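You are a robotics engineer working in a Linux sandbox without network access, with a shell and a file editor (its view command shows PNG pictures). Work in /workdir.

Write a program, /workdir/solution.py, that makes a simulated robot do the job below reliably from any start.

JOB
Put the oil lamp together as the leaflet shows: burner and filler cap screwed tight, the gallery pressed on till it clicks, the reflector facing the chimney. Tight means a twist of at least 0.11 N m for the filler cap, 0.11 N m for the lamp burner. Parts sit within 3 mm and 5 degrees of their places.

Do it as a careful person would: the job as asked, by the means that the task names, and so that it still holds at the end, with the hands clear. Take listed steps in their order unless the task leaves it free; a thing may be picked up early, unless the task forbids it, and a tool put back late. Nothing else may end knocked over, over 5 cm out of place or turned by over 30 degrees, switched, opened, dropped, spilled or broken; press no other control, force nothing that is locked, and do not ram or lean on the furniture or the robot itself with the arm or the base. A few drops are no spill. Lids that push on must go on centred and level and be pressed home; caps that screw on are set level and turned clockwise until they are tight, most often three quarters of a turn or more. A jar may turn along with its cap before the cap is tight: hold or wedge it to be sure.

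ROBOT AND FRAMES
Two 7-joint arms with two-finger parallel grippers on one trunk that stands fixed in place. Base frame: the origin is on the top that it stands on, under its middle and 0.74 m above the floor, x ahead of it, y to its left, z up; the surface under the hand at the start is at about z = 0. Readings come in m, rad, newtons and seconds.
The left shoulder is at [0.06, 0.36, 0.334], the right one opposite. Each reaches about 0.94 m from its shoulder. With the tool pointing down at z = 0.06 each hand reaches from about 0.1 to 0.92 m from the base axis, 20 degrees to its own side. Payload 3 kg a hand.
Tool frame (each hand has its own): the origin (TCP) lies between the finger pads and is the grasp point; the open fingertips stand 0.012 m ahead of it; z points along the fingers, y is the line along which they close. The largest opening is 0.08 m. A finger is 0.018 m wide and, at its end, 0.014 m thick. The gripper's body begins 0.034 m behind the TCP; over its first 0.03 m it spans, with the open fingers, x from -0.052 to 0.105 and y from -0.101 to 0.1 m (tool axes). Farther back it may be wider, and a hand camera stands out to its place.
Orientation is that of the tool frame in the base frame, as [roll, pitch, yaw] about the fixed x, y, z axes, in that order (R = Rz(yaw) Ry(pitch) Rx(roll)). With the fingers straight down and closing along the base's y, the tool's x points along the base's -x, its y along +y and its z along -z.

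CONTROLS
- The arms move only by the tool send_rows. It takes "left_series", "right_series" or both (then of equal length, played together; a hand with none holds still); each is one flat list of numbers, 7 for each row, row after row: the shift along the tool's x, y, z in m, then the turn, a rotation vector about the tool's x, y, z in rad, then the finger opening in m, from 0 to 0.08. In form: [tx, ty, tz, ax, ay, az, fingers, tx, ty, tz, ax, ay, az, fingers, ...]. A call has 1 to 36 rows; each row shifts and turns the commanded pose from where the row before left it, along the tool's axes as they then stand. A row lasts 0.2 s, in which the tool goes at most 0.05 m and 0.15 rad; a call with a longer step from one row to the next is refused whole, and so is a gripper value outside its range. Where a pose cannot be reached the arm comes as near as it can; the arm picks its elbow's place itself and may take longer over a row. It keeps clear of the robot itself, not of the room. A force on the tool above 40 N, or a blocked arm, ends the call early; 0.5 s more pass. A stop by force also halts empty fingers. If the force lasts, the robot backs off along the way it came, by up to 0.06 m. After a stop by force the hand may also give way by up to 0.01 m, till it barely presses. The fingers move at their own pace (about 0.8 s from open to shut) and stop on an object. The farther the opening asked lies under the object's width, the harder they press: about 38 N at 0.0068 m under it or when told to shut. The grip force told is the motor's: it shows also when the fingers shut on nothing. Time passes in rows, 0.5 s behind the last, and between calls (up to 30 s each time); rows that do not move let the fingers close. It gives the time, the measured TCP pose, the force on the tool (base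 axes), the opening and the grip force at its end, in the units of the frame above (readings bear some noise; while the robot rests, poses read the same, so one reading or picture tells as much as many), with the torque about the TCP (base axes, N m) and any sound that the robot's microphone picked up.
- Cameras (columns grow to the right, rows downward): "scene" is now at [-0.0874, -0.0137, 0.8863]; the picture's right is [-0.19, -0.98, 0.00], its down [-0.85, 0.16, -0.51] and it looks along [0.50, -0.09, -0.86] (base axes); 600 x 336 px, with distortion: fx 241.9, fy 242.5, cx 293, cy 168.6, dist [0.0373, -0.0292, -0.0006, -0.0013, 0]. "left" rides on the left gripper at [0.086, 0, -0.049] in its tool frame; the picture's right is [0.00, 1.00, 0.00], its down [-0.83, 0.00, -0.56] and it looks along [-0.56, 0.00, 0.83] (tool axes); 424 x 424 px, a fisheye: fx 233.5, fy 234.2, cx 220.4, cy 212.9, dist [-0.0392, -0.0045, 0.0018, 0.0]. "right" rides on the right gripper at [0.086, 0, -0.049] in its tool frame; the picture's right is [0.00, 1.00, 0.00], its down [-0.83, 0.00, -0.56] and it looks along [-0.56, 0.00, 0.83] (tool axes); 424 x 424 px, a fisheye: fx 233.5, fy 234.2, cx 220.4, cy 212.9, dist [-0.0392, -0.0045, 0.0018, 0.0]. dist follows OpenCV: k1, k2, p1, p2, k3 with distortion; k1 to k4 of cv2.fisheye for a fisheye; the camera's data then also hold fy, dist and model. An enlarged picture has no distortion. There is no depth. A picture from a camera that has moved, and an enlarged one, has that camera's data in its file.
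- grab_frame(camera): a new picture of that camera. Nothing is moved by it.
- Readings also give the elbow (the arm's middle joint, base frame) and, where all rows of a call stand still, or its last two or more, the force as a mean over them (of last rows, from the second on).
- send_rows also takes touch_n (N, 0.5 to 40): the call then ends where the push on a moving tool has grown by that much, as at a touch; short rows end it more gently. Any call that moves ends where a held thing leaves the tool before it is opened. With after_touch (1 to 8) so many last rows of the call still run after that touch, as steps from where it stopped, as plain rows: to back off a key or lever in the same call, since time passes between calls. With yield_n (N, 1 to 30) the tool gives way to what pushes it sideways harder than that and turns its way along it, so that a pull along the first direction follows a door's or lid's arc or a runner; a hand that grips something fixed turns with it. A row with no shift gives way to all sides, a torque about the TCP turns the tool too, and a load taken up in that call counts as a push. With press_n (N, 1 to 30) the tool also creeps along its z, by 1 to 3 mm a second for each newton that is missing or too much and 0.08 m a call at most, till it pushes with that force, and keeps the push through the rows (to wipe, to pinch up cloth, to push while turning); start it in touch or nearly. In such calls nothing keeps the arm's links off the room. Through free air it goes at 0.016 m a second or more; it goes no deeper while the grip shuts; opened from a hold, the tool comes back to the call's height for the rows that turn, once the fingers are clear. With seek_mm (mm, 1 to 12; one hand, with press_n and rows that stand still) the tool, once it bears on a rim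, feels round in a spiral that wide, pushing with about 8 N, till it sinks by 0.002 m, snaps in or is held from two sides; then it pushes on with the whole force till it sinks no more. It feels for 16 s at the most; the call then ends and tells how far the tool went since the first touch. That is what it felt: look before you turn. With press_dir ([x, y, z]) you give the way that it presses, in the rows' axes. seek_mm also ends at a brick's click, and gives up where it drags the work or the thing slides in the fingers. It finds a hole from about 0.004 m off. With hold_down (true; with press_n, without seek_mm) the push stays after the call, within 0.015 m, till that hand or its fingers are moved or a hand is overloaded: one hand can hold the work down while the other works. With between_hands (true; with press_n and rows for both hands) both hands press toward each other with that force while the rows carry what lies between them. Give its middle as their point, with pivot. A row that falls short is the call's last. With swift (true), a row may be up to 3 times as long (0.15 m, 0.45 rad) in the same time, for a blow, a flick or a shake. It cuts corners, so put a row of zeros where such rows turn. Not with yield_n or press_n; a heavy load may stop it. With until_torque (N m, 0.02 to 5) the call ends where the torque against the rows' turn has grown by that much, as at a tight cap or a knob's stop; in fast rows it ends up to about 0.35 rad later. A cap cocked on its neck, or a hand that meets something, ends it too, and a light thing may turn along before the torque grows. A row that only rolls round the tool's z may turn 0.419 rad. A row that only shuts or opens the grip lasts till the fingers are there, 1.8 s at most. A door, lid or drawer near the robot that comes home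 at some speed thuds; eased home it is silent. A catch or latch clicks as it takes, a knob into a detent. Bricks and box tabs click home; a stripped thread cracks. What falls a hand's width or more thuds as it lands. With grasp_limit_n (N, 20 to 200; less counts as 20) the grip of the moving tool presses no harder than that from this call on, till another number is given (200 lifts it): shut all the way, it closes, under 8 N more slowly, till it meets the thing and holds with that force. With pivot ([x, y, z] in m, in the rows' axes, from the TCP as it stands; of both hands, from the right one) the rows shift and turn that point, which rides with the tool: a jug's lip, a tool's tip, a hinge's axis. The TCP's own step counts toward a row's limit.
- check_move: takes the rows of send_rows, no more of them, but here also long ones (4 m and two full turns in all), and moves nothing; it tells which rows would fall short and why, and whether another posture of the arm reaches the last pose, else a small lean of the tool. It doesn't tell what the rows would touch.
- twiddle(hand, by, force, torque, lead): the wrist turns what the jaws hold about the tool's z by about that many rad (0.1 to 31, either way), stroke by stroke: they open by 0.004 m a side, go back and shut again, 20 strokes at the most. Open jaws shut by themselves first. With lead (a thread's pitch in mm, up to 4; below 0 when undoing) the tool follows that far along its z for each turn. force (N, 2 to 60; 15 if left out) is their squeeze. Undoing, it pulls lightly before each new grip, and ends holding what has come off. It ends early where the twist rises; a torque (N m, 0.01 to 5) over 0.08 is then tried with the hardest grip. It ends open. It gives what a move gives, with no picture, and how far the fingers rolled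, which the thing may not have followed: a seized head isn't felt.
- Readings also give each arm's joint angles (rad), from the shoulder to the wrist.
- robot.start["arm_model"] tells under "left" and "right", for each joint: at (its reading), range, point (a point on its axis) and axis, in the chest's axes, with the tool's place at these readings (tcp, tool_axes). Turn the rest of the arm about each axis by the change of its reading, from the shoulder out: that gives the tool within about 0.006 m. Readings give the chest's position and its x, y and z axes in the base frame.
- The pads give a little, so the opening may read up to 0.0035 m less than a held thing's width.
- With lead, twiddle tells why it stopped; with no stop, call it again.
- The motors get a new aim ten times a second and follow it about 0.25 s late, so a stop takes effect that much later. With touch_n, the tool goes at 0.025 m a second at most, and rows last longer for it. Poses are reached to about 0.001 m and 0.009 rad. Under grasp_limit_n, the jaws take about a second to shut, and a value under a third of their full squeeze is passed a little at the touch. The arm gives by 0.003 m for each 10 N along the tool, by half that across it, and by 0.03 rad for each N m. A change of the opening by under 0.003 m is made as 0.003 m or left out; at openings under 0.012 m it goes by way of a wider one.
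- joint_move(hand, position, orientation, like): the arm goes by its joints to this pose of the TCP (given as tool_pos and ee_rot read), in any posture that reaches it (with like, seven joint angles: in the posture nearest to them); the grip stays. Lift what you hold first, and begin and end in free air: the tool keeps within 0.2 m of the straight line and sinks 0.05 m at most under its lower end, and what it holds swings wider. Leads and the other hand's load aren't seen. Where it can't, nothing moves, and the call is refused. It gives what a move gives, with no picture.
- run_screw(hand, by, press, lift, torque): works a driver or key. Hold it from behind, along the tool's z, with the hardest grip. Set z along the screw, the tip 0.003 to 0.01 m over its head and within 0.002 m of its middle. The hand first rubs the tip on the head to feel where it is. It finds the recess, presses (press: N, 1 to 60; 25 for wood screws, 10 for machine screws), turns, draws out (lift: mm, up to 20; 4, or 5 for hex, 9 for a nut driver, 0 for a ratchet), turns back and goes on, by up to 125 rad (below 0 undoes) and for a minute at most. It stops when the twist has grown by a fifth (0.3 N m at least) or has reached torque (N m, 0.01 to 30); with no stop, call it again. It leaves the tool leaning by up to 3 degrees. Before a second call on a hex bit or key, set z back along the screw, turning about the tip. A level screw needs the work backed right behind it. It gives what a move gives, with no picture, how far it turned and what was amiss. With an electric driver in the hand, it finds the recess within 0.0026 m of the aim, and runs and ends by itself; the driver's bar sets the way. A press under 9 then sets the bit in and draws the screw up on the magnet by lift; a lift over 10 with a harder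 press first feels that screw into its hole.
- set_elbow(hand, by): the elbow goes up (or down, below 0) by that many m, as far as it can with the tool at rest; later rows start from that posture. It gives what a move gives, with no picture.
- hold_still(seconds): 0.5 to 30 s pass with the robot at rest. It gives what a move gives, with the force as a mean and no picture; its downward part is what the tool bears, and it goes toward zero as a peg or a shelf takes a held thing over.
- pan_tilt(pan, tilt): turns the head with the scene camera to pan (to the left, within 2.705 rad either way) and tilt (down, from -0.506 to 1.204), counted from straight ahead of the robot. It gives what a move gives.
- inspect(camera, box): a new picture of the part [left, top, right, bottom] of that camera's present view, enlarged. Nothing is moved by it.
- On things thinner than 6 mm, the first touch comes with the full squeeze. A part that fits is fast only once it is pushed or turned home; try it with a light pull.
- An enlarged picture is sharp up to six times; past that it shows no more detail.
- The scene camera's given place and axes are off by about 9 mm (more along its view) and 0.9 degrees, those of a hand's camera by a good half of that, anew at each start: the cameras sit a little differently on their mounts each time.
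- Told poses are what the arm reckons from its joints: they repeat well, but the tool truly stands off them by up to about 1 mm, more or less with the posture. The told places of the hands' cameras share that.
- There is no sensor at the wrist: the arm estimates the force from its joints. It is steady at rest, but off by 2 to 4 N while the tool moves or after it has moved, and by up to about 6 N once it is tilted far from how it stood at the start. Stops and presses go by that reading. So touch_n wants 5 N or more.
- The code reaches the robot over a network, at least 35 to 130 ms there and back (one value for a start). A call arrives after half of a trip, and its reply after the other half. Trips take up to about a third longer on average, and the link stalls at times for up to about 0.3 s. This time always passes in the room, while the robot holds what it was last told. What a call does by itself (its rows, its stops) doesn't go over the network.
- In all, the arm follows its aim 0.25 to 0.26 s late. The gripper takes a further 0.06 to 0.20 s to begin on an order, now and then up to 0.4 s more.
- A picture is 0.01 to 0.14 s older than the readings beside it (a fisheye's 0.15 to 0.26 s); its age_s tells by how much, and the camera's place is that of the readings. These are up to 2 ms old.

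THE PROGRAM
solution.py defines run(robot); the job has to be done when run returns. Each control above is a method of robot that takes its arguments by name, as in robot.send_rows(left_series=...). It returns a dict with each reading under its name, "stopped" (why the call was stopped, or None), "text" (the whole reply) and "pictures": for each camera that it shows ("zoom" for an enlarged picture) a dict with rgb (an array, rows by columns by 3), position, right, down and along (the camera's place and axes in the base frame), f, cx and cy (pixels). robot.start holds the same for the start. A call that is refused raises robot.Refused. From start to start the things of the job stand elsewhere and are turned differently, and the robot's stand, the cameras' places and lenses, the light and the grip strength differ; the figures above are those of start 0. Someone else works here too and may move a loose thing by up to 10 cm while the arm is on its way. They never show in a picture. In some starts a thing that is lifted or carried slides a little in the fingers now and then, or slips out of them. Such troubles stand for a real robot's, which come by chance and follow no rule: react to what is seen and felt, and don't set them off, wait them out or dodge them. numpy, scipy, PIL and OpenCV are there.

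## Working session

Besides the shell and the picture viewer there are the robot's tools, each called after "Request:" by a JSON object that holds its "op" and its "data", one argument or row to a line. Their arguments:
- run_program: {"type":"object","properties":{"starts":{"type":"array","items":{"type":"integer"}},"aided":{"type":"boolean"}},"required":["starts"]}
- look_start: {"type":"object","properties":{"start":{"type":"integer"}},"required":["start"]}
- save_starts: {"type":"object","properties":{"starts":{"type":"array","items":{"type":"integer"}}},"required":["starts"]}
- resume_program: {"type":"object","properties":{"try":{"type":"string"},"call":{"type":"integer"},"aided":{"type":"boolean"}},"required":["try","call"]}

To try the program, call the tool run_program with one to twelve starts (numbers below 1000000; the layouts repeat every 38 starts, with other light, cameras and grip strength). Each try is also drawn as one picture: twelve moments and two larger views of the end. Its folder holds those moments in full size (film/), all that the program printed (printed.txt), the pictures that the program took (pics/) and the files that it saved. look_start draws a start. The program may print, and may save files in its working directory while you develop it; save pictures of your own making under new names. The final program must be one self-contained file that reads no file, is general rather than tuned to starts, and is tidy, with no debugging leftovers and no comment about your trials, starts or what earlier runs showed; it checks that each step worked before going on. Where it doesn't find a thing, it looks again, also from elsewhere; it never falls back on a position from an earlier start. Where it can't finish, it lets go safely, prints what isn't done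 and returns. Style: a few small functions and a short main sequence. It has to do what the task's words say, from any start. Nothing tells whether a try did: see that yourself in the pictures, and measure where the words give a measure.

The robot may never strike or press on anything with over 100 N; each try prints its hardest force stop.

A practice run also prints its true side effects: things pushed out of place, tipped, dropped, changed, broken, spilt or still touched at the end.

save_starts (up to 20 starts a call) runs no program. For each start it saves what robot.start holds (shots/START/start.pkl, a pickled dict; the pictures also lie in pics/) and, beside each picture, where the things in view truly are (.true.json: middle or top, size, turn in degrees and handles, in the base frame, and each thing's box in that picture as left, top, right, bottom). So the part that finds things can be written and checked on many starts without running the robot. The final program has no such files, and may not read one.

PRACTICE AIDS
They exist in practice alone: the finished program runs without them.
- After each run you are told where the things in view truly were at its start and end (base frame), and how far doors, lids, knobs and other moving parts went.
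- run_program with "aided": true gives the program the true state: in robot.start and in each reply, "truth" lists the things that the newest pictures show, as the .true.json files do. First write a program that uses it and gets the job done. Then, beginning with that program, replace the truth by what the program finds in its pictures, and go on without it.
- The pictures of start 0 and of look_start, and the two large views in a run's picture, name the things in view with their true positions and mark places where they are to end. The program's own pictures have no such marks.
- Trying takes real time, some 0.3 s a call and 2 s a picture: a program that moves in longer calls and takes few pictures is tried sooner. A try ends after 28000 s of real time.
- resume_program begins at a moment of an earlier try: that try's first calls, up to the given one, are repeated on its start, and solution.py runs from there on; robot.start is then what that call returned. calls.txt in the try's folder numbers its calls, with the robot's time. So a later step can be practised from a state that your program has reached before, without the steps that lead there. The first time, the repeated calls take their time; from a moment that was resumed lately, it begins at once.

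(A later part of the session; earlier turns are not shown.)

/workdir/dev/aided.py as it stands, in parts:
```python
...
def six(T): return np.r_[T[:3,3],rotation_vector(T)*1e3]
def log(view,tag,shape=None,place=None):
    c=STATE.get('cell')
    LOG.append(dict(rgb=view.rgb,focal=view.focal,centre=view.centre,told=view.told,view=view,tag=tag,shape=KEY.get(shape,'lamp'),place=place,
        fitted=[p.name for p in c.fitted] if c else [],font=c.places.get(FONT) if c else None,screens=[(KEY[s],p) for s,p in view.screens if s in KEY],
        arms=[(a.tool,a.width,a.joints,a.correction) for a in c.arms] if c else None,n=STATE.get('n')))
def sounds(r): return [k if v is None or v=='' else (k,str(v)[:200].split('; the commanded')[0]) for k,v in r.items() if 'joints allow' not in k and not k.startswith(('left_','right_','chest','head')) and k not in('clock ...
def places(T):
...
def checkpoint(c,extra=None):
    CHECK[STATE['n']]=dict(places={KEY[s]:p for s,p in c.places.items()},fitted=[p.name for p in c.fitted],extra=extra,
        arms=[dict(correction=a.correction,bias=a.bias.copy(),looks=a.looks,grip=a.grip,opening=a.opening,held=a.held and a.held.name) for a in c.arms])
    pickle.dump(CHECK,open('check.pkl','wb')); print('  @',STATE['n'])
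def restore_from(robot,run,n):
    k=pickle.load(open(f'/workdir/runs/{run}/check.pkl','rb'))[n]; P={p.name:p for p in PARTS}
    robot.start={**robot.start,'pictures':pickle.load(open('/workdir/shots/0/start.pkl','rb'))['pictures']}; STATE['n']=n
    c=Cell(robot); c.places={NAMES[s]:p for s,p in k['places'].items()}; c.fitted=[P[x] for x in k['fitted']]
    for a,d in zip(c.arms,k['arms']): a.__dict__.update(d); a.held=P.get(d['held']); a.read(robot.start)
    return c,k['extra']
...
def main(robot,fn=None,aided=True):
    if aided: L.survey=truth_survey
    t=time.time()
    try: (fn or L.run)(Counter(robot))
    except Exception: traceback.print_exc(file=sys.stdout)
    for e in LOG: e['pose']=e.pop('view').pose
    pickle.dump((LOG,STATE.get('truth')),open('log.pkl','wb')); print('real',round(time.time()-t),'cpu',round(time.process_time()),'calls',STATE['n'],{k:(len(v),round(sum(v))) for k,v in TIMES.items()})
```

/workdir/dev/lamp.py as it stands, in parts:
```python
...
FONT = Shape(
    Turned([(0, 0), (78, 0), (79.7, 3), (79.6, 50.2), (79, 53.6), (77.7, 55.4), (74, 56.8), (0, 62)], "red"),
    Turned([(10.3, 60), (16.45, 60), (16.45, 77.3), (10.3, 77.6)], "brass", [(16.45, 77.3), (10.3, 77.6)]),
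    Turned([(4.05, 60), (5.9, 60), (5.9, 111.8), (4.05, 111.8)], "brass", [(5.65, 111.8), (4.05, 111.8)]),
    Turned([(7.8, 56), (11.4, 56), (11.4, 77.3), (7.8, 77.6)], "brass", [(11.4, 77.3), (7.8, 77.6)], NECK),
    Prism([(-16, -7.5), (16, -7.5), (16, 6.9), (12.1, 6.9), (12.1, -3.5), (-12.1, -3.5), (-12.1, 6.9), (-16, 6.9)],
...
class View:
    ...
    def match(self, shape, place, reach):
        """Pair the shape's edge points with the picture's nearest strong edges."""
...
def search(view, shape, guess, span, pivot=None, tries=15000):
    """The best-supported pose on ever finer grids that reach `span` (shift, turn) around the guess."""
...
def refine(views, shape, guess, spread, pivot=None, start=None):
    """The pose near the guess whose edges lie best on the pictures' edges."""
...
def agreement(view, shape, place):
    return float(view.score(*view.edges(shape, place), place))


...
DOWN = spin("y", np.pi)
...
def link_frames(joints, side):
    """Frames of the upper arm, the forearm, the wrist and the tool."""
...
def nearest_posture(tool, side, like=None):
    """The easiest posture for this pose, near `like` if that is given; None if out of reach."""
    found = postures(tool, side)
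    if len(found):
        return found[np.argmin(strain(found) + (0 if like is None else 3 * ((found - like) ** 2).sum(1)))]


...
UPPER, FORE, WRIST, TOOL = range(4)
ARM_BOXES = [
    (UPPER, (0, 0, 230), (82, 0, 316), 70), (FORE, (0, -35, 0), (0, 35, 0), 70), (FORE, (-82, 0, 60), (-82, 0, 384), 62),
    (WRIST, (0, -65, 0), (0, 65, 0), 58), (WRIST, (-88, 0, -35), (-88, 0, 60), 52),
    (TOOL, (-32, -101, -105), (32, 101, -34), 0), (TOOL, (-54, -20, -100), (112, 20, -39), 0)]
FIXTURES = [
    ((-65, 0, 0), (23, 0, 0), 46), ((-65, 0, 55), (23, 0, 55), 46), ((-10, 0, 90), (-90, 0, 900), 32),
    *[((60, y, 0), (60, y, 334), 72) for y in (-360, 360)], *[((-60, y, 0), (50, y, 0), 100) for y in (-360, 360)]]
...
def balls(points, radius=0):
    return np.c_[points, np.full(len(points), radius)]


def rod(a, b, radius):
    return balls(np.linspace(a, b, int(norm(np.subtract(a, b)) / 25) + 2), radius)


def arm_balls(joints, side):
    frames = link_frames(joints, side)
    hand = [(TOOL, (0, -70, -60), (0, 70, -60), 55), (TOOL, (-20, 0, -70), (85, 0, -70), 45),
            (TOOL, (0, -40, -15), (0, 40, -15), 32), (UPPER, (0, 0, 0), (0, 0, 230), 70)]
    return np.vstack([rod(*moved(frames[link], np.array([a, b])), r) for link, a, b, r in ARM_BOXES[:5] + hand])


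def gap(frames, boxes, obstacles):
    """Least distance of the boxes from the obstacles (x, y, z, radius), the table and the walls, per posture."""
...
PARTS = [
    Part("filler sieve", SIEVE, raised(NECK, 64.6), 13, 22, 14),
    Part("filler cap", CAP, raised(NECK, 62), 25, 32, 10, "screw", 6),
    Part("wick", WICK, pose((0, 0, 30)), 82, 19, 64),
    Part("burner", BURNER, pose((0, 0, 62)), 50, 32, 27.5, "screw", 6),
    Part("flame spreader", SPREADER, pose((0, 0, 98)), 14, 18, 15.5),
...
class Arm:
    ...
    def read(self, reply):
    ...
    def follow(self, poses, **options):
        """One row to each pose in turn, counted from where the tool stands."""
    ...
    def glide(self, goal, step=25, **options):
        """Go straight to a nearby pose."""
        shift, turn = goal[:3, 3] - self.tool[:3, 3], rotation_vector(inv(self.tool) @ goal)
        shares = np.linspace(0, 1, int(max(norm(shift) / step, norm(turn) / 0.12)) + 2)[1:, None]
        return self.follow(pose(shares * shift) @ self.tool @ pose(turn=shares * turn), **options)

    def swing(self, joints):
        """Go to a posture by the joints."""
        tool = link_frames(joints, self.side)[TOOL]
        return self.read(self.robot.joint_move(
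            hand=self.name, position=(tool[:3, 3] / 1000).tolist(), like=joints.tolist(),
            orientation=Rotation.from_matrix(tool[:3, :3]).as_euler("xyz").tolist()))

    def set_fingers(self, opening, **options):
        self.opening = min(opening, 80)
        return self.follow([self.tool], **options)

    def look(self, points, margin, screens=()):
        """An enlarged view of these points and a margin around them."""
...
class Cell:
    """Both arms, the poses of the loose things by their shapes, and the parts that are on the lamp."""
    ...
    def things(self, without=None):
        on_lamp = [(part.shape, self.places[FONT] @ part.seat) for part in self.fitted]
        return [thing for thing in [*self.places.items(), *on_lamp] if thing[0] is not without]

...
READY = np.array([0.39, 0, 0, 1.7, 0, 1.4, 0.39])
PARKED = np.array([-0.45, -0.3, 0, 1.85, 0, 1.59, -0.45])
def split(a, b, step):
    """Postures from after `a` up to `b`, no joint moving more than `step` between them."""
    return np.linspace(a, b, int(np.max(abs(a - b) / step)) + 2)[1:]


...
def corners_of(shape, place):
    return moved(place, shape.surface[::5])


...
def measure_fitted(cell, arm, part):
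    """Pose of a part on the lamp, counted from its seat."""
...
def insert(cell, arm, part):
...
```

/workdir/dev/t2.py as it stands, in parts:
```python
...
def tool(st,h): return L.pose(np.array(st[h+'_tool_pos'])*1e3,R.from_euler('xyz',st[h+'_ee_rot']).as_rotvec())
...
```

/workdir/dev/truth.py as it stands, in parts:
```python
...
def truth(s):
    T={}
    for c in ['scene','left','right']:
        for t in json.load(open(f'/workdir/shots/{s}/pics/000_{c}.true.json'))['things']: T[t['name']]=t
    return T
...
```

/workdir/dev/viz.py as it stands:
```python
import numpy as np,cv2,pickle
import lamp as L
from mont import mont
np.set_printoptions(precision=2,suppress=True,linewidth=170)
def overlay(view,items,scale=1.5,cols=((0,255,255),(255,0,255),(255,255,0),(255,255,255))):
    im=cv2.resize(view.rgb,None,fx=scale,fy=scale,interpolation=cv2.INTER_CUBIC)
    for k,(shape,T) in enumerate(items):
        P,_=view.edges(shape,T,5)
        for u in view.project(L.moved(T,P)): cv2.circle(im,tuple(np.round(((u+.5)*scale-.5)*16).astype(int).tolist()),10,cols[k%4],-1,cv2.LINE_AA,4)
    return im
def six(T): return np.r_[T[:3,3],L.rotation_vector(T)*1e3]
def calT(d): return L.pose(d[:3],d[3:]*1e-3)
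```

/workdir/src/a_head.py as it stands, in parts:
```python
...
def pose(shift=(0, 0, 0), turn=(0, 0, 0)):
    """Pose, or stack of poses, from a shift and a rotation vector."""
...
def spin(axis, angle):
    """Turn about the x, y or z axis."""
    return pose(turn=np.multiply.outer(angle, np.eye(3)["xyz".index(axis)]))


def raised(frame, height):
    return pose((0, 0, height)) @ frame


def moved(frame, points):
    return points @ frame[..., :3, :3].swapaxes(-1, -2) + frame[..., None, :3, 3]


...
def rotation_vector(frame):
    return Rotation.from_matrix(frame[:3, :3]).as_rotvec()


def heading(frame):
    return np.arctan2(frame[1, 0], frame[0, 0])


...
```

```bash
cd /workdir; cat > solution.py <<'E'
import sys; sys.path.insert(0,'/workdir/dev')
import aided
from aided import *
def exp(robot):
    cell,goal=restore_from(robot,'012_start13',81)
    arm=cell.arms[1]; part=PARTS[1]
    arm.set_fingers(42); arm.held=None; cell.fitted.append(part)
    arm.look(goal[:3,3],30)
    seat=cell.places[FONT]@part.seat
    def height():
        seat=cell.places[FONT]@part.seat
        view=arm.look(corners_of(part.shape,seat),25,cell.things(part.shape))
        place=refine([view],part.shape,seat,(0.7,0.7,5,0.005,0.005,0),start=search(view,part.shape,seat,(2,2,12,0,0,0)))
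        lamp=refine([view],FONT,cell.places[FONT],(2,2,.3,0,0,.02))
        print('  h',six(inv(seat)@place),round(agreement(view,part.shape,place),2),six(inv(cell.places[FONT])@lamp)); log(view,'h',part.shape,place)
        return place[2,3]
    z=height()
    def at(z,yaw): return pose((*seat[:2,3],z+22),(0,0,yaw))@DOWN
    yaw=heading(arm.tool@inv(DOWN)); arm.glide(at(z,yaw)); print(arm.joints)
    y0=yaw+(arm.joints[6]+3.2)
    def roll(a,b,z0,z1,step=.41,**o):
        n=int(abs(a-b)/step)+1
        return arm.follow([at(zz,y) for y,zz in zip(np.linspace(a,b,n+1)[1:],np.linspace(z0,z1,n+1)[1:])],**o)
    r=roll(yaw,y0,z,z); print(r['clock'],arm.joints,sounds(r))
    for k in range(7):
        r=arm.set_fingers(0,grasp_limit_n=20); print('shut',r['clock'],arm.width,arm.force,arm.torque)
        n=12
        r=arm.follow([arm.tool@spin('z',.4*i) for i in range(1,n+1)],until_torque=.2,press_n=3); print('turn',r['clock'],arm.joints,arm.tool[:3,3]-at(z,0)[:3,3],arm.force,arm.torque,sounds(r))
        stop=r['stopped']; turned=arm.joints[6]+3.2
        arm.set_fingers(42); arm.follow([arm.tool@spin('z',-a) for a in np.linspace(0,turned,int(turned/.41)+2)[1:]])
        z=height(); arm.glide(at(z,heading(arm.tool@inv(DOWN))))
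        if z<65.3: break
    checkpoint(cell)
    for by in (12,):
        r=arm.read(robot.twiddle(hand=arm.name,by=by,force=15,torque=0.2,lead=2))
        print(by,r['clock'],arm.joints[6],arm.tool[:3,3]-at(z,0)[:3,3],arm.width,arm.force,arm.torque,sounds(r))
    height(); checkpoint(cell)
    arm.glide(raised(arm.tool,45)); measure_fitted(cell,arm,part)
def run(robot): aided.main(robot,exp)
E
```

```text
(no output)
```

Request:
{"op": "resume_program", "data": {
  "try": "012_start13",
  "call": 81,
  "aided": true
}}

```text
start 13: the program ran to its end; ended at 218 s after 62 calls; force stops 0; side effects: none; picture: runs/014_start13/film.png
truly, at the start (base frame, m): oil lamp font middle [0.298, 0.01, 0.056], turned 82.0 degrees; filler sieve middle [0.461, 0.296, 0.011], turned -144.0 degrees; round wick middle [0.28, 0.295, 0.045], turned -87.0 degrees; flame spreader middle [0.543, 0.251, 0.014], turned 100.0 degrees; glass chimney middle [0.224, -0.273, 0.075], turned 35.0 degrees; lamp reflector middle [0.403, -0.257, 0.097], turned -74.0 degrees; filler cap middle [0.367, 0.179, 0.013], turned 149.0 degrees; lamp burner middle [0.268, 0.465, 0.022], turned 48.0 degrees; chimney gallery middle [0.272, -0.15, 0.013], turned 57.0 degrees; lamp leaflet middle [0.587, -0.105, 0.133], turned -91.0 degrees; lamp parts rack middle [0.284, 0.225, 0.008], turned -87.0 degrees; slotted block middle [0.406, -0.256, 0.018], turned -74.0 degrees
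truly, at the end (base frame, m): oil lamp font middle [0.298, 0.01, 0.056], turned 82.0 degrees; round wick middle [0.28, 0.295, 0.045], turned -87.0 degrees; flame spreader middle [0.543, 0.251, 0.014], turned 100.0 degrees; glass chimney middle [0.224, -0.273, 0.075], turned 35.0 degrees; lamp reflector middle [0.403, -0.257, 0.097], turned -74.0 degrees; filler cap middle [0.315, 0.076, 0.079], turned 37.0 degrees; lamp burner middle [0.268, 0.465, 0.022], turned 48.0 degrees; chimney gallery middle [0.272, -0.15, 0.013], turned 57.0 degrees; lamp parts rack middle [0.284, 0.225, 0.008], turned -87.0 degrees; lamp leaflet middle [0.587, -0.105, 0.133], turned -91.0 degrees; slotted block middle [0.406, -0.256, 0.018], turned -74.0 degrees
9 -2.97] []
shut 129.1 31.6 [0.1 2.2 1.2] [ 0.02 -0.02 -0.09]
turn 133.6 [ 1.28  0.32 -0.22  2.38  0.17  0.45  1.43] [-0.26 -0.36 -1.47] [0.  2.2 4.1] [-0.2   0.04 -0.1 ] []
  h [-1.21  0.79  8.31 -3.8  -3.86  0.  ] 0.77 [-1.23  0.89 -0.29  0.    0.   -2.26]
shut 141.6 31.3 [1.  1.6 0.7] [-0.05 -0.09 -0.11]
turn 147.7 [ 1.24  0.32 -0.18  2.38  0.13  0.45  1.62] [-0.56 -0.28 -1.4 ] [0.9 2.3 1. ] [-0.18  0.03 -0.23] []
  h [-1.43  0.75  6.53 -3.96 -4.37  0.  ] 0.79 [-1.13  0.81 -0.24  0.    0.   -6.33]
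shut 155.6 31.6 [1.5 0.8 1. ] [ 0.11  0.07 -0.05]
turn 160.1 [ 1.18  0.33 -0.13  2.38  0.1   0.45  1.63] [-0.24 -0.09 -1.41] [-3.6  0.   2.1] [ 0.17 -0.09  0.04] []
  h [-1.38  0.86  5.19 -2.77 -4.32  0.  ] 0.78 [ -1.17   0.93  -0.19   0.     0.   -23.39]
shut 167.9 31.3 [1.6 1.  0.2] [ 0.07  0.18 -0.01]
turn 173.0 [ 1.1   0.33 -0.06  2.38  0.06  0.44  1.51] [ 0.27 -0.69 -2.87] [1.  1.2 0.8] [-0.06  0.14 -0.21] [('stopped in row 12 (right hand)', 'the torque grew by the amount asked')]
  h [-0.91  0.67  4.38 -1.89 -1.56  0.  ] 0.74 [ -1.46   0.98  -0.21   0.     0.   -17.8 ]
shut 180.9 31.0 [0.  1.9 1.6] [-0.05 -0.08 -0.04]
turn 182.0 [ 0.26  0.45  0.73  2.34 -0.59  0.54 -2.33] [-0.02 -0.3   0.26] [-0.1  0.   2.4] [-0.08 -0.05 -0.16] [('stopped in row 3 (right hand)', 'the torque grew by the amount asked')]
  h [-1.37  0.29  3.79 -0.66 -6.4   0.  ] 0.79 [-0.4   0.41 -0.03  0.    0.   -0.22]
shut 188.2 31.3 [0.8 1.5 1.8] [-0.03  0.14 -0.13]
turn 189.2 [ 0.12  0.52  0.85  2.33 -0.74  0.59 -2.94] [-0.21 -0.7  -0.44] [-0.6  0.8  0.6] [-0.05 -0.04 -0.09] [('stopped in row 2 (right hand)', 'the torque grew by the amount asked')]
  h [-1.39  0.08  3.5   0.08 -5.54 -0.  ] 0.81 [-0.28  0.38 -0.13  0.    0.    3.95]
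shut 194.7 31.3 [0.3 0.9 1.5] [ 0.19 -0.06 -0.04]
turn 195.8 [ 0.12  0.52  0.85  2.33 -0.75  0.59 -2.91] [ 0.4   0.41 -0.34] [0.3 1.1 1.8] [-0.24 -0.11 -0.04] [('stopped in row 2 (right hand)', 'the torque grew by the amount asked')]
  h [-1.19  0.09  3.82 -1.13 -4.78  0.  ] 0.8 [-0.5   0.41 -0.15  0.    0.   -0.74]
  @ 136
12 213.2 -2.995 [0.   0.5  0.25] 48.7 [0.8 2.  1.2] [-0.05  0.12 -0.01] [('fingers rolled', '0.017'), ('strokes', '2')]
  h [-1.59  0.38  3.6  -0.5  -6.06  0.  ] 0.83 [ -0.39   0.45   0.04   0.     0.   -10.02]
  @ 139
  fitted [ -1.33   0.05   2.83   0.39 -20.37   0.  ] 0.87
  lamp [-0.67  0.1  -0.2   0.    0.   -7.97] 0.82
real 322 cpu 6 calls 143 {'send_rows': (39, 234), 'hold_still': (10, 24), 'inspect': (12, 16), 'twiddle': (1, 42)}
```

```bash
cd /workdir; cat runs/014_start13/printed.txt | cut -c1-260 | head -8; ls runs/014_start13; python3 dev/show.py 14 2>&1 | tail -3
```

```text
  h [ 0.85  0.2   9.48 -1.6   4.94  0.  ] 0.77 [0.69 0.02 0.3  0.   0.   5.78]
[ 0.9   0.31  0.13  2.38 -0.08  0.45 -0.86]
127.7 [ 0.45  0.37  0.55  2.37 -0.41  0.49 -2.97] []
shut 129.1 31.6 [0.1 2.2 1.2] [ 0.02 -0.02 -0.09]
turn 133.6 [ 1.28  0.32 -0.22  2.38  0.17  0.45  1.43] [-0.26 -0.36 -1.47] [0.  2.2 4.1] [-0.2   0.04 -0.1 ] []
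  h [-1.21  0.79  8.31 -3.8  -3.86  0.  ] 0.77 [-1.23  0.89 -0.29  0.    0.   -2.26]
shut 141.6 31.3 [1.  1.6 0.7] [-0.05 -0.09 -0.11]
turn 147.7 [ 1.24  0.32 -0.18  2.38  0.13  0.45  1.62] [-0.56 -0.28 -1.4 ] [0.9 2.3 1. ] [-0.18  0.03 -0.23] []
calls.txt
check.pkl
film
film.png
log.pkl
pics
printed.txt
solution.py
0:h/cap@85 1:h/cap@93 2:h/cap@100 3:h/cap@107 4:h/cap@114 5:h/cap@121 6:h/cap@128 7:h/cap@135 8:h/cap@139 9:fitted/cap@142 10:whole/font@143
```

```bash
cd /workdir/dev; cat truth.py; cat > s1.py <<'E'
import aided,truth
from aided import *
for s in range(38):
    W=places(truth.truth(s)); out=[]
    for P,z in ((PARTS[1],88),(PARTS[3],100)):
        c=(W[FONT]@P.seat)[:3,3]
        obs=np.vstack([rod(*f) for f in FIXTURES]+[balls(moved(p,sh.surface)) for sh,p in W.items() if sh is not FONT])
        T=pose((c[0],c[1],z))@spin('z',np.arange(36)*np.pi/18)@DOWN
        g=gap(np.stack([T]*4),ARM_BOXES[5:],obs)
        out.append((round(g.min()),(g>8).sum()*10))
    print(s,W[FONT][:2,3].round(),out)
E
python3 s1.py
```

```text
import json,numpy as np
def truth(s):
    T={}
    for c in ['scene','left','right']:
        for t in json.load(open(f'/workdir/shots/{s}/pics/000_{c}.true.json'))['things']: T[t['name']]=t
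    return T
PARTS=['filler sieve','filler cap','round wick','lamp burner','flame spreader','chimney gallery','glass chimney','lamp reflector']
0 [ 214. -151.] [(0, np.int64(230)), (24, np.int64(360))]
1 [301.  29.] [(60, np.int64(360)), (60, np.int64(360))]
2 [ 343. -105.] [(60, np.int64(360)), (44, np.int64(360))]
3 [288.  -4.] [(60, np.int64(360)), (60, np.int64(360))]
4 [320. -51.] [(18, np.int64(360)), (60, np.int64(360))]
5 [281. -25.] [(60, np.int64(360)), (60, np.int64(360))]
6 [282. -40.] [(50, np.int64(360)), (60, np.int64(360))]
7 [ 335. -101.] [(60, np.int64(360)), (60, np.int64(360))]
8 [299.  97.] [(60, np.int64(360)), (60, np.int64(360))]
9 [ 344. -101.] [(60, np.int64(360)), (60, np.int64(360))]
10 [350. -47.] [(0, np.int64(170)), (20, np.int64(360))]
11 [ 173. -117.] [(33, np.int64(360)), (60, np.int64(360))]
12 [328. -73.] [(38, np.int64(360)), (39, np.int64(360))]
13 [307.  19.] [(60, np.int64(360)), (60, np.int64(360))]
14 [302. -88.] [(0, np.int64(230)), (45, np.int64(360))]
15 [189.  61.] [(27, np.int64(360)), (59, np.int64(360))]
16 [283.  92.] [(60, np.int64(360)), (60, np.int64(360))]
17 [177.  96.] [(16, np.int64(360)), (60, np.int64(360))]
18 [369.  15.] [(22, np.int64(360)), (60, np.int64(360))]
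19 [268.  90.] [(53, np.int64(360)), (60, np.int64(360))]
20 [191. -57.] [(43, np.int64(360)), (56, np.int64(360))]
21 [ 155. -138.] [(21, np.int64(360)), (56, np.int64(360))]
22 [414. -39.] [(32, np.int64(360)), (9, np.int64(360))]
23 [ 391. -144.] [(0, np.int64(140)), (12, np.int64(360))]
24 [320.  19.] [(60, np.int64(360)), (47, np.int64(360))]
25 [209. -39.] [(51, np.int64(360)), (60, np.int64(360))]
26 [200. 168.] [(4, np.int64(320)), (52, np.int64(360))]
27 [221. -95.] [(60, np.int64(360)), (60, np.int64(360))]
28 [323. 157.] [(3, np.int64(330)), (55, np.int64(360))]
29 [ 244. -106.] [(60, np.int64(360)), (60, np.int64(360))]
30 [223.  70.] [(60, np.int64(360)), (60, np.int64(360))]
31 [267. -99.] [(60, np.int64(360)), (60, np.int64(360))]
32 [364. -59.] [(60, np.int64(360)), (60, np.int64(360))]
33 [ 295. -132.] [(0, np.int64(220)), (27, np.int64(360))]
34 [357. -17.] [(43, np.int64(360)), (60, np.int64(360))]
35 [391.   4.] [(60, np.int64(360)), (50, np.int64(360))]
36 [200. 111.] [(44, np.int64(360)), (60, np.int64(360))]
37 [277.  38.] [(60, np.int64(360)), (60, np.int64(360))]
```

```bash
cd /workdir; grep -n -B1 -A14 "Traceback" runs/012_start13/printed.txt | cut -c1-260 | tail -8; grep -n "cost" runs/012_start35/printed.txt runs/011_start20/printed.txt | cut -c1-200; tail -3 runs/012_start35/printed.txt | cut -c1-400; cat > dev/s2.py <<'E'
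import aided,truth
from aided import *
def g(j,side):
    obs=arm_balls(PARKED,-side); fr=link_frames(np.array([j]),side)
    fx=np.vstack([rod(*f) for f in FIXTURES])
    print(fr[TOOL,0,:3,3].round(),[round(gap(fr,[b],obs)[0]) for b in ARM_BOXES],[round(gap(fr,[b],fx)[0]) for b in ARM_BOXES])
import re,glob
for f in glob.glob('/workdir/runs/01[012]*/printed.txt'):
    for l in open(f):
        m=re.match(r'(.*) (left|right) cost.*\[(.*)\]',l)
        if m: print(f[14:25],m[1],m[2],end=' '); g(np.array(m[3].split(),float),1 if m[2]=='left' else -1)
E
cd dev; python3 s2.py
```

```text
48-  File "/workdir/dev/lamp.py", line 874, in pick
49-    cell.go(arm, way.hover)
50-    ~~~~~~~^^^^^^^^^^^^^^^^
51-  File "/workdir/dev/lamp.py", line 732, in go
52-    self.travel(arm, goal)
53-    ~~~~~~~~~~~^^^^^^^^^^^
54-  File "/workdir/dev/lamp.py", line 722, in travel
55-    stopped = arm.swing(joints)["stopped"]
runs/012_start35/printed.txt:10:filler sieve right cost 0.1 tilt 0.0 [ 1.02  0.54  0.1   2.01 -0.09  0.6  -1.5 ]
runs/012_start35/printed.txt:22:filler cap right cost 0.35 tilt 0.3 [1.04 0.31 0.36 2.43 0.31 0.57 0.88]
runs/012_start35/printed.txt:36:wick left cost 2.35 tilt 0.0 [ 1.95  0.77 -1.8   2.9   1.13  0.85 -0.62]
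runs/012_start35/printed.txt:48:burner right cost 0.1 tilt 0.0 [ 1.02  1.13  0.    0.88 -0.    1.13 -0.5 ]
runs/012_start35/printed.txt:63:flame spreader right cost 0.05 tilt 0.0 [ 1.23  0.4   0.05  2.24 -0.04  0.5  -0.5 ]
runs/012_start35/printed.txt:75:gallery left cost 0.55 tilt 0.0 [ 1.24  0.73  0.1   1.7  -0.1   0.72 -1.12]
Refused: it found no way there; nothing moved
real 880 cpu 37 calls 175 {'joint_move': (54, 388), 'pan_tilt': (1, 5), 'hold_still': (27, 73), 'grab_frame': (1, 3), 'inspect': (44, 74), 'send_rows': (48, 301)}
012_start35 filler sieve right [322. 183.  84.] [60, 60, 60, 60, 60, 60, 60] [60, 60, 60, 60, 60, 60, 60]
012_start35 filler cap right [107.  99.  82.] [60, 60, 60, 60, 60, 60, 60] [60, 60, 60, 34, 60, 60, 36]
012_start35 wick left [372. 398. 141.] [60, 60, 60, 60, 60, 60, 60] [58, 57, 60, 60, 60, 60, 60]
012_start35 burner right [474. 315.  99.] [60, 60, 60, 60, 60, 60, 60] [60, 60, 60, 60, 60, 60, 60]
012_start35 flame spreader right [214. 162.  89.] [60, 60, 60, 60, 60, 60, 60] [60, 60, 60, 60, 60, 60, 60]
012_start35 gallery left [ 220. -293.   72.] [60, 60, 60, 43, 53, 60, 60] [60, 60, 60, 33, 50, 60, 45]
012_start13 filler sieve right [461. 293.  84.] [60, 60, 60, 60, 60, 60, 60] [60, 60, 60, 60, 60, 60, 60]
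012_start13 filler cap right [369. 176.  79.] [60, 60, 60, 60, 60, 60, 60] [60, 60, 60, 60, 60, 60, 60]
012_start13 wick right [277. 294. 135.] [60, 60, 60, 57, 60, 60, 60] [60, 60, 60, 55, 60, 58, 60]
010_start20 filler sieve left [ 428. -104.   82.] [60, 60, 60, 60, 60, 60, 60] [60, 60, 60, 60, 60, 60, 60]
010_start20 filler cap left [362. 162.  82.] [60, 60, 60, 60, 60, 60, 60] [60, 60, 60, 60, 60, 60, 60]
010_start20 wick left [459. 201. 138.] [60, 60, 60, 60, 60, 60, 60] [60, 60, 60, 60, 60, 60, 60]
010_start20 burner left [346. -53. 100.] [60, 60, 60, 60, 60, 60, 60] [60, 60, 60, 60, 60, 60, 60]
010_start20 flame spreader left [ 370. -157.   84.] [60, 60, 60, 60, 60, 60, 60] [60, 60, 60, 60, 60, 60, 60]
010_start20 gallery left [ 367. -241.   75.] [60, 60, 60, 60, 60, 60, 60] [60, 60, 60, 60, 60, 60, 60]
010_start20 chimney left [ 244. -241.  198.] [60, 60, 60, 60, 60, 60, 60] [60, 60, 60, 60, 60, 60, 60]
010_start20 reflector right [ 427. -444.  218.] [60, 60, 32, 60, 60, 60, 60] [60, 60, 32, 60, 60, 60, 60]
```

```bash
cd /workdir; cat > solution.py <<'E'
import sys; sys.path.insert(0,'/workdir/dev')
import aided
from aided import *
def exp(robot):
    cell=Cell(robot); left,arm=cell.arms
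    left.swing(PARKED); arm.swing(READY)
    obs=arm_balls(PARKED,1)
    def gaps(j):
        fr=link_frames(np.array([j]),-1); out=[]
        B=arm_balls(j,-1); d=norm(B[:,None,:3]-obs[None,:,:3],axis=2)-B[:,3,None]-obs[None,:,3]; i,k=np.unravel_index(d.argmin(),d.shape)
        return round(d.min()),B[i].round(),obs[k].round()
    first=True
    for ang,z,yaw in ((-.3,230,0),(-.3,230,1.5),(-.3,230,-1.5),(-.9,230,0),(0.1,230,0),(-.3,400,0)):
        for r in (330,300,280,260,240,220,200,180,160):
            T=pose((60+r*np.cos(ang),360+r*np.sin(ang),z),(0,0,yaw))@DOWN; j=nearest_posture(T,-1)
            if j is None: continue
            s=inv(arm.tool)@T
            c=robot.check_move(right_series=[*(s[:3,3]/1000).tolist(),*rotation_vector(s).tolist(),.08])
            msg=c['text'][:230].replace('\n',' | ')
            if first: print(c['text'][:600]); first=False; ok=msg
            try: arm.swing(j); res='ok' if abs(arm.joints-j).max()<.15 else f'other {arm.joints} {j}'
            except robot.Refused as e: res='REFUSED '+str(e)[:60]
            if res!='ok' or msg!=ok: print(ang,z,yaw,r,res,gaps(j),msg)
            if res.startswith('REF'): break
def run(robot): aided.main(robot,exp)
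E
```

```text
(no output)
```

Request:
{"op": "run_program", "data": {
  "starts": [7]
}}

```text
start 7: the program ran to its end; ended at 53 s after 80 calls; force stops 0; side effects: none; picture: runs/015_start7/film.png
truly, at the start (base frame, m): oil lamp font middle [0.348, -0.101, 0.056], turned -144.0 degrees; filler sieve middle [0.179, 0.011, 0.011], turned -109.0 degrees; round wick middle [0.374, 0.22, 0.045], turned -90.0 degrees; flame spreader middle [0.238, 0.239, 0.014], turned 103.0 degrees; glass chimney middle [0.245, -0.428, 0.075], turned 94.0 degrees; lamp reflector middle [0.359, -0.389, 0.097], turned -58.0 degrees; filler cap middle [0.464, 0.161, 0.013], turned 142.0 degrees; lamp burner middle [0.252, 0.313, 0.022], turned 111.0 degrees; chimney gallery middle [0.159, -0.15, 0.013], turned -111.0 degrees; slotted block middle [0.362, -0.387, 0.018], turned -58.0 degrees; lamp leaflet middle [0.635, -0.134, 0.133], turned -92.0 degrees; lamp parts rack middle [0.374, 0.15, 0.008], turned -90.0 degrees
truly, at the end (base frame, m): oil lamp font middle [0.348, -0.101, 0.056], turned -144.0 degrees; filler sieve middle [0.179, 0.011, 0.011], turned -109.0 degrees; round wick middle [0.374, 0.22, 0.045], turned -90.0 degrees; flame spreader middle [0.238, 0.239, 0.014], turned 103.0 degrees; glass chimney middle [0.245, -0.428, 0.075], turned 94.0 degrees; lamp reflector middle [0.359, -0.389, 0.097], turned -58.0 degrees; filler cap middle [0.464, 0.161, 0.013], turned 142.0 degrees; lamp burner middle [0.252, 0.313, 0.022], turned 111.0 degrees; chimney gallery middle [0.159, -0.15, 0.013], turned -111.0 degrees; lamp parts rack middle [0.374, 0.15, 0.008], turned -90.0 degrees
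every row is in reach
-0.3 230 0 220 REFUSED it found no way there; nothing moved (30, array([185., 295., 300.,  45.]), array([ 60., 360., 334.,  70.])) every row is in reach
-0.3 230 1.5 200 REFUSED it found no way there; nothing moved (15, array([181., 306., 290.,  55.]), array([ 60., 360., 334.,  70.])) right hand would fall short: row 1 (row 1: the arm would meet the other arm; short by 0.019 m and 0.0 rad; no clear posture reaches the last pose from here; it does with the tool turned by [-0.175, 0.192, 0.0] rad about the base a
-0.3 230 -1.5 200 REFUSED it found no way there; nothing moved (19, array([181., 296., 290.,  55.]), array([ 60., 360., 334.,  70.])) every row is in reach
-0.9 230 0 330 other [ 0.98  0.01  0.17  2.34 -0.    0.79  1.15] [ 1.15  0.01 -0.    2.34  0.    0.79  1.15] (157, array([265., 172., 290.,  55.]), array([ 60., 360., 334.,  70.])) right hand would fall short: row 1 (row 1: joint 7 at its end (1 is at the shoulder); short by 0.086 m and 0.663 rad; another posture of the arm reaches the last pose)
-0.9 230 0 300 other [ 1.01  0.05  0.2   2.29 -0.02  0.8   1.21] [ 1.2   0.05  0.    2.29 -0.    0.8   1.2 ] (128, array([246., 195., 290.,  55.]), array([ 60., 360., 334.,  70.])) every row is in reach
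-0.9 230 0 180 REFUSED it found no way there; nothing moved (15, array([172., 289., 290.,  55.]), array([ 60., 360., 334.,  70.])) right hand would fall short: row 1 (row 1: the arm would meet the other arm; short by 0.013 m and 0.0 rad; no clear posture reaches the last pose from here; it does with the tool turned by [0.192, 0.192, 0.0] rad about the base ax
0.1 230 0 280 ok (81, array([247., 328., 437.,  58.]), array([ 48., 354., 378.,  70.])) right hand would fall short: row 1 (row 1: the arm would meet the other arm; short by 0.227 m and 0.0 rad; another posture of the arm reaches the last pose)
0.1 230 0 220 REFUSED it found no way there; nothing moved (25, array([194., 382., 300.,  45.]), array([ 60., 360., 334.,  70.])) every row is in reach
-0.3 400 0 200 REFUSED it found no way there; nothing moved (17, array([164., 234., 607.,  58.]), array([ 62., 322., 660.,  70.])) every row is in reach
real 115 cpu 0 calls 80 {'joint_move': (41, 102), 'check_move': (39, 13)}
```

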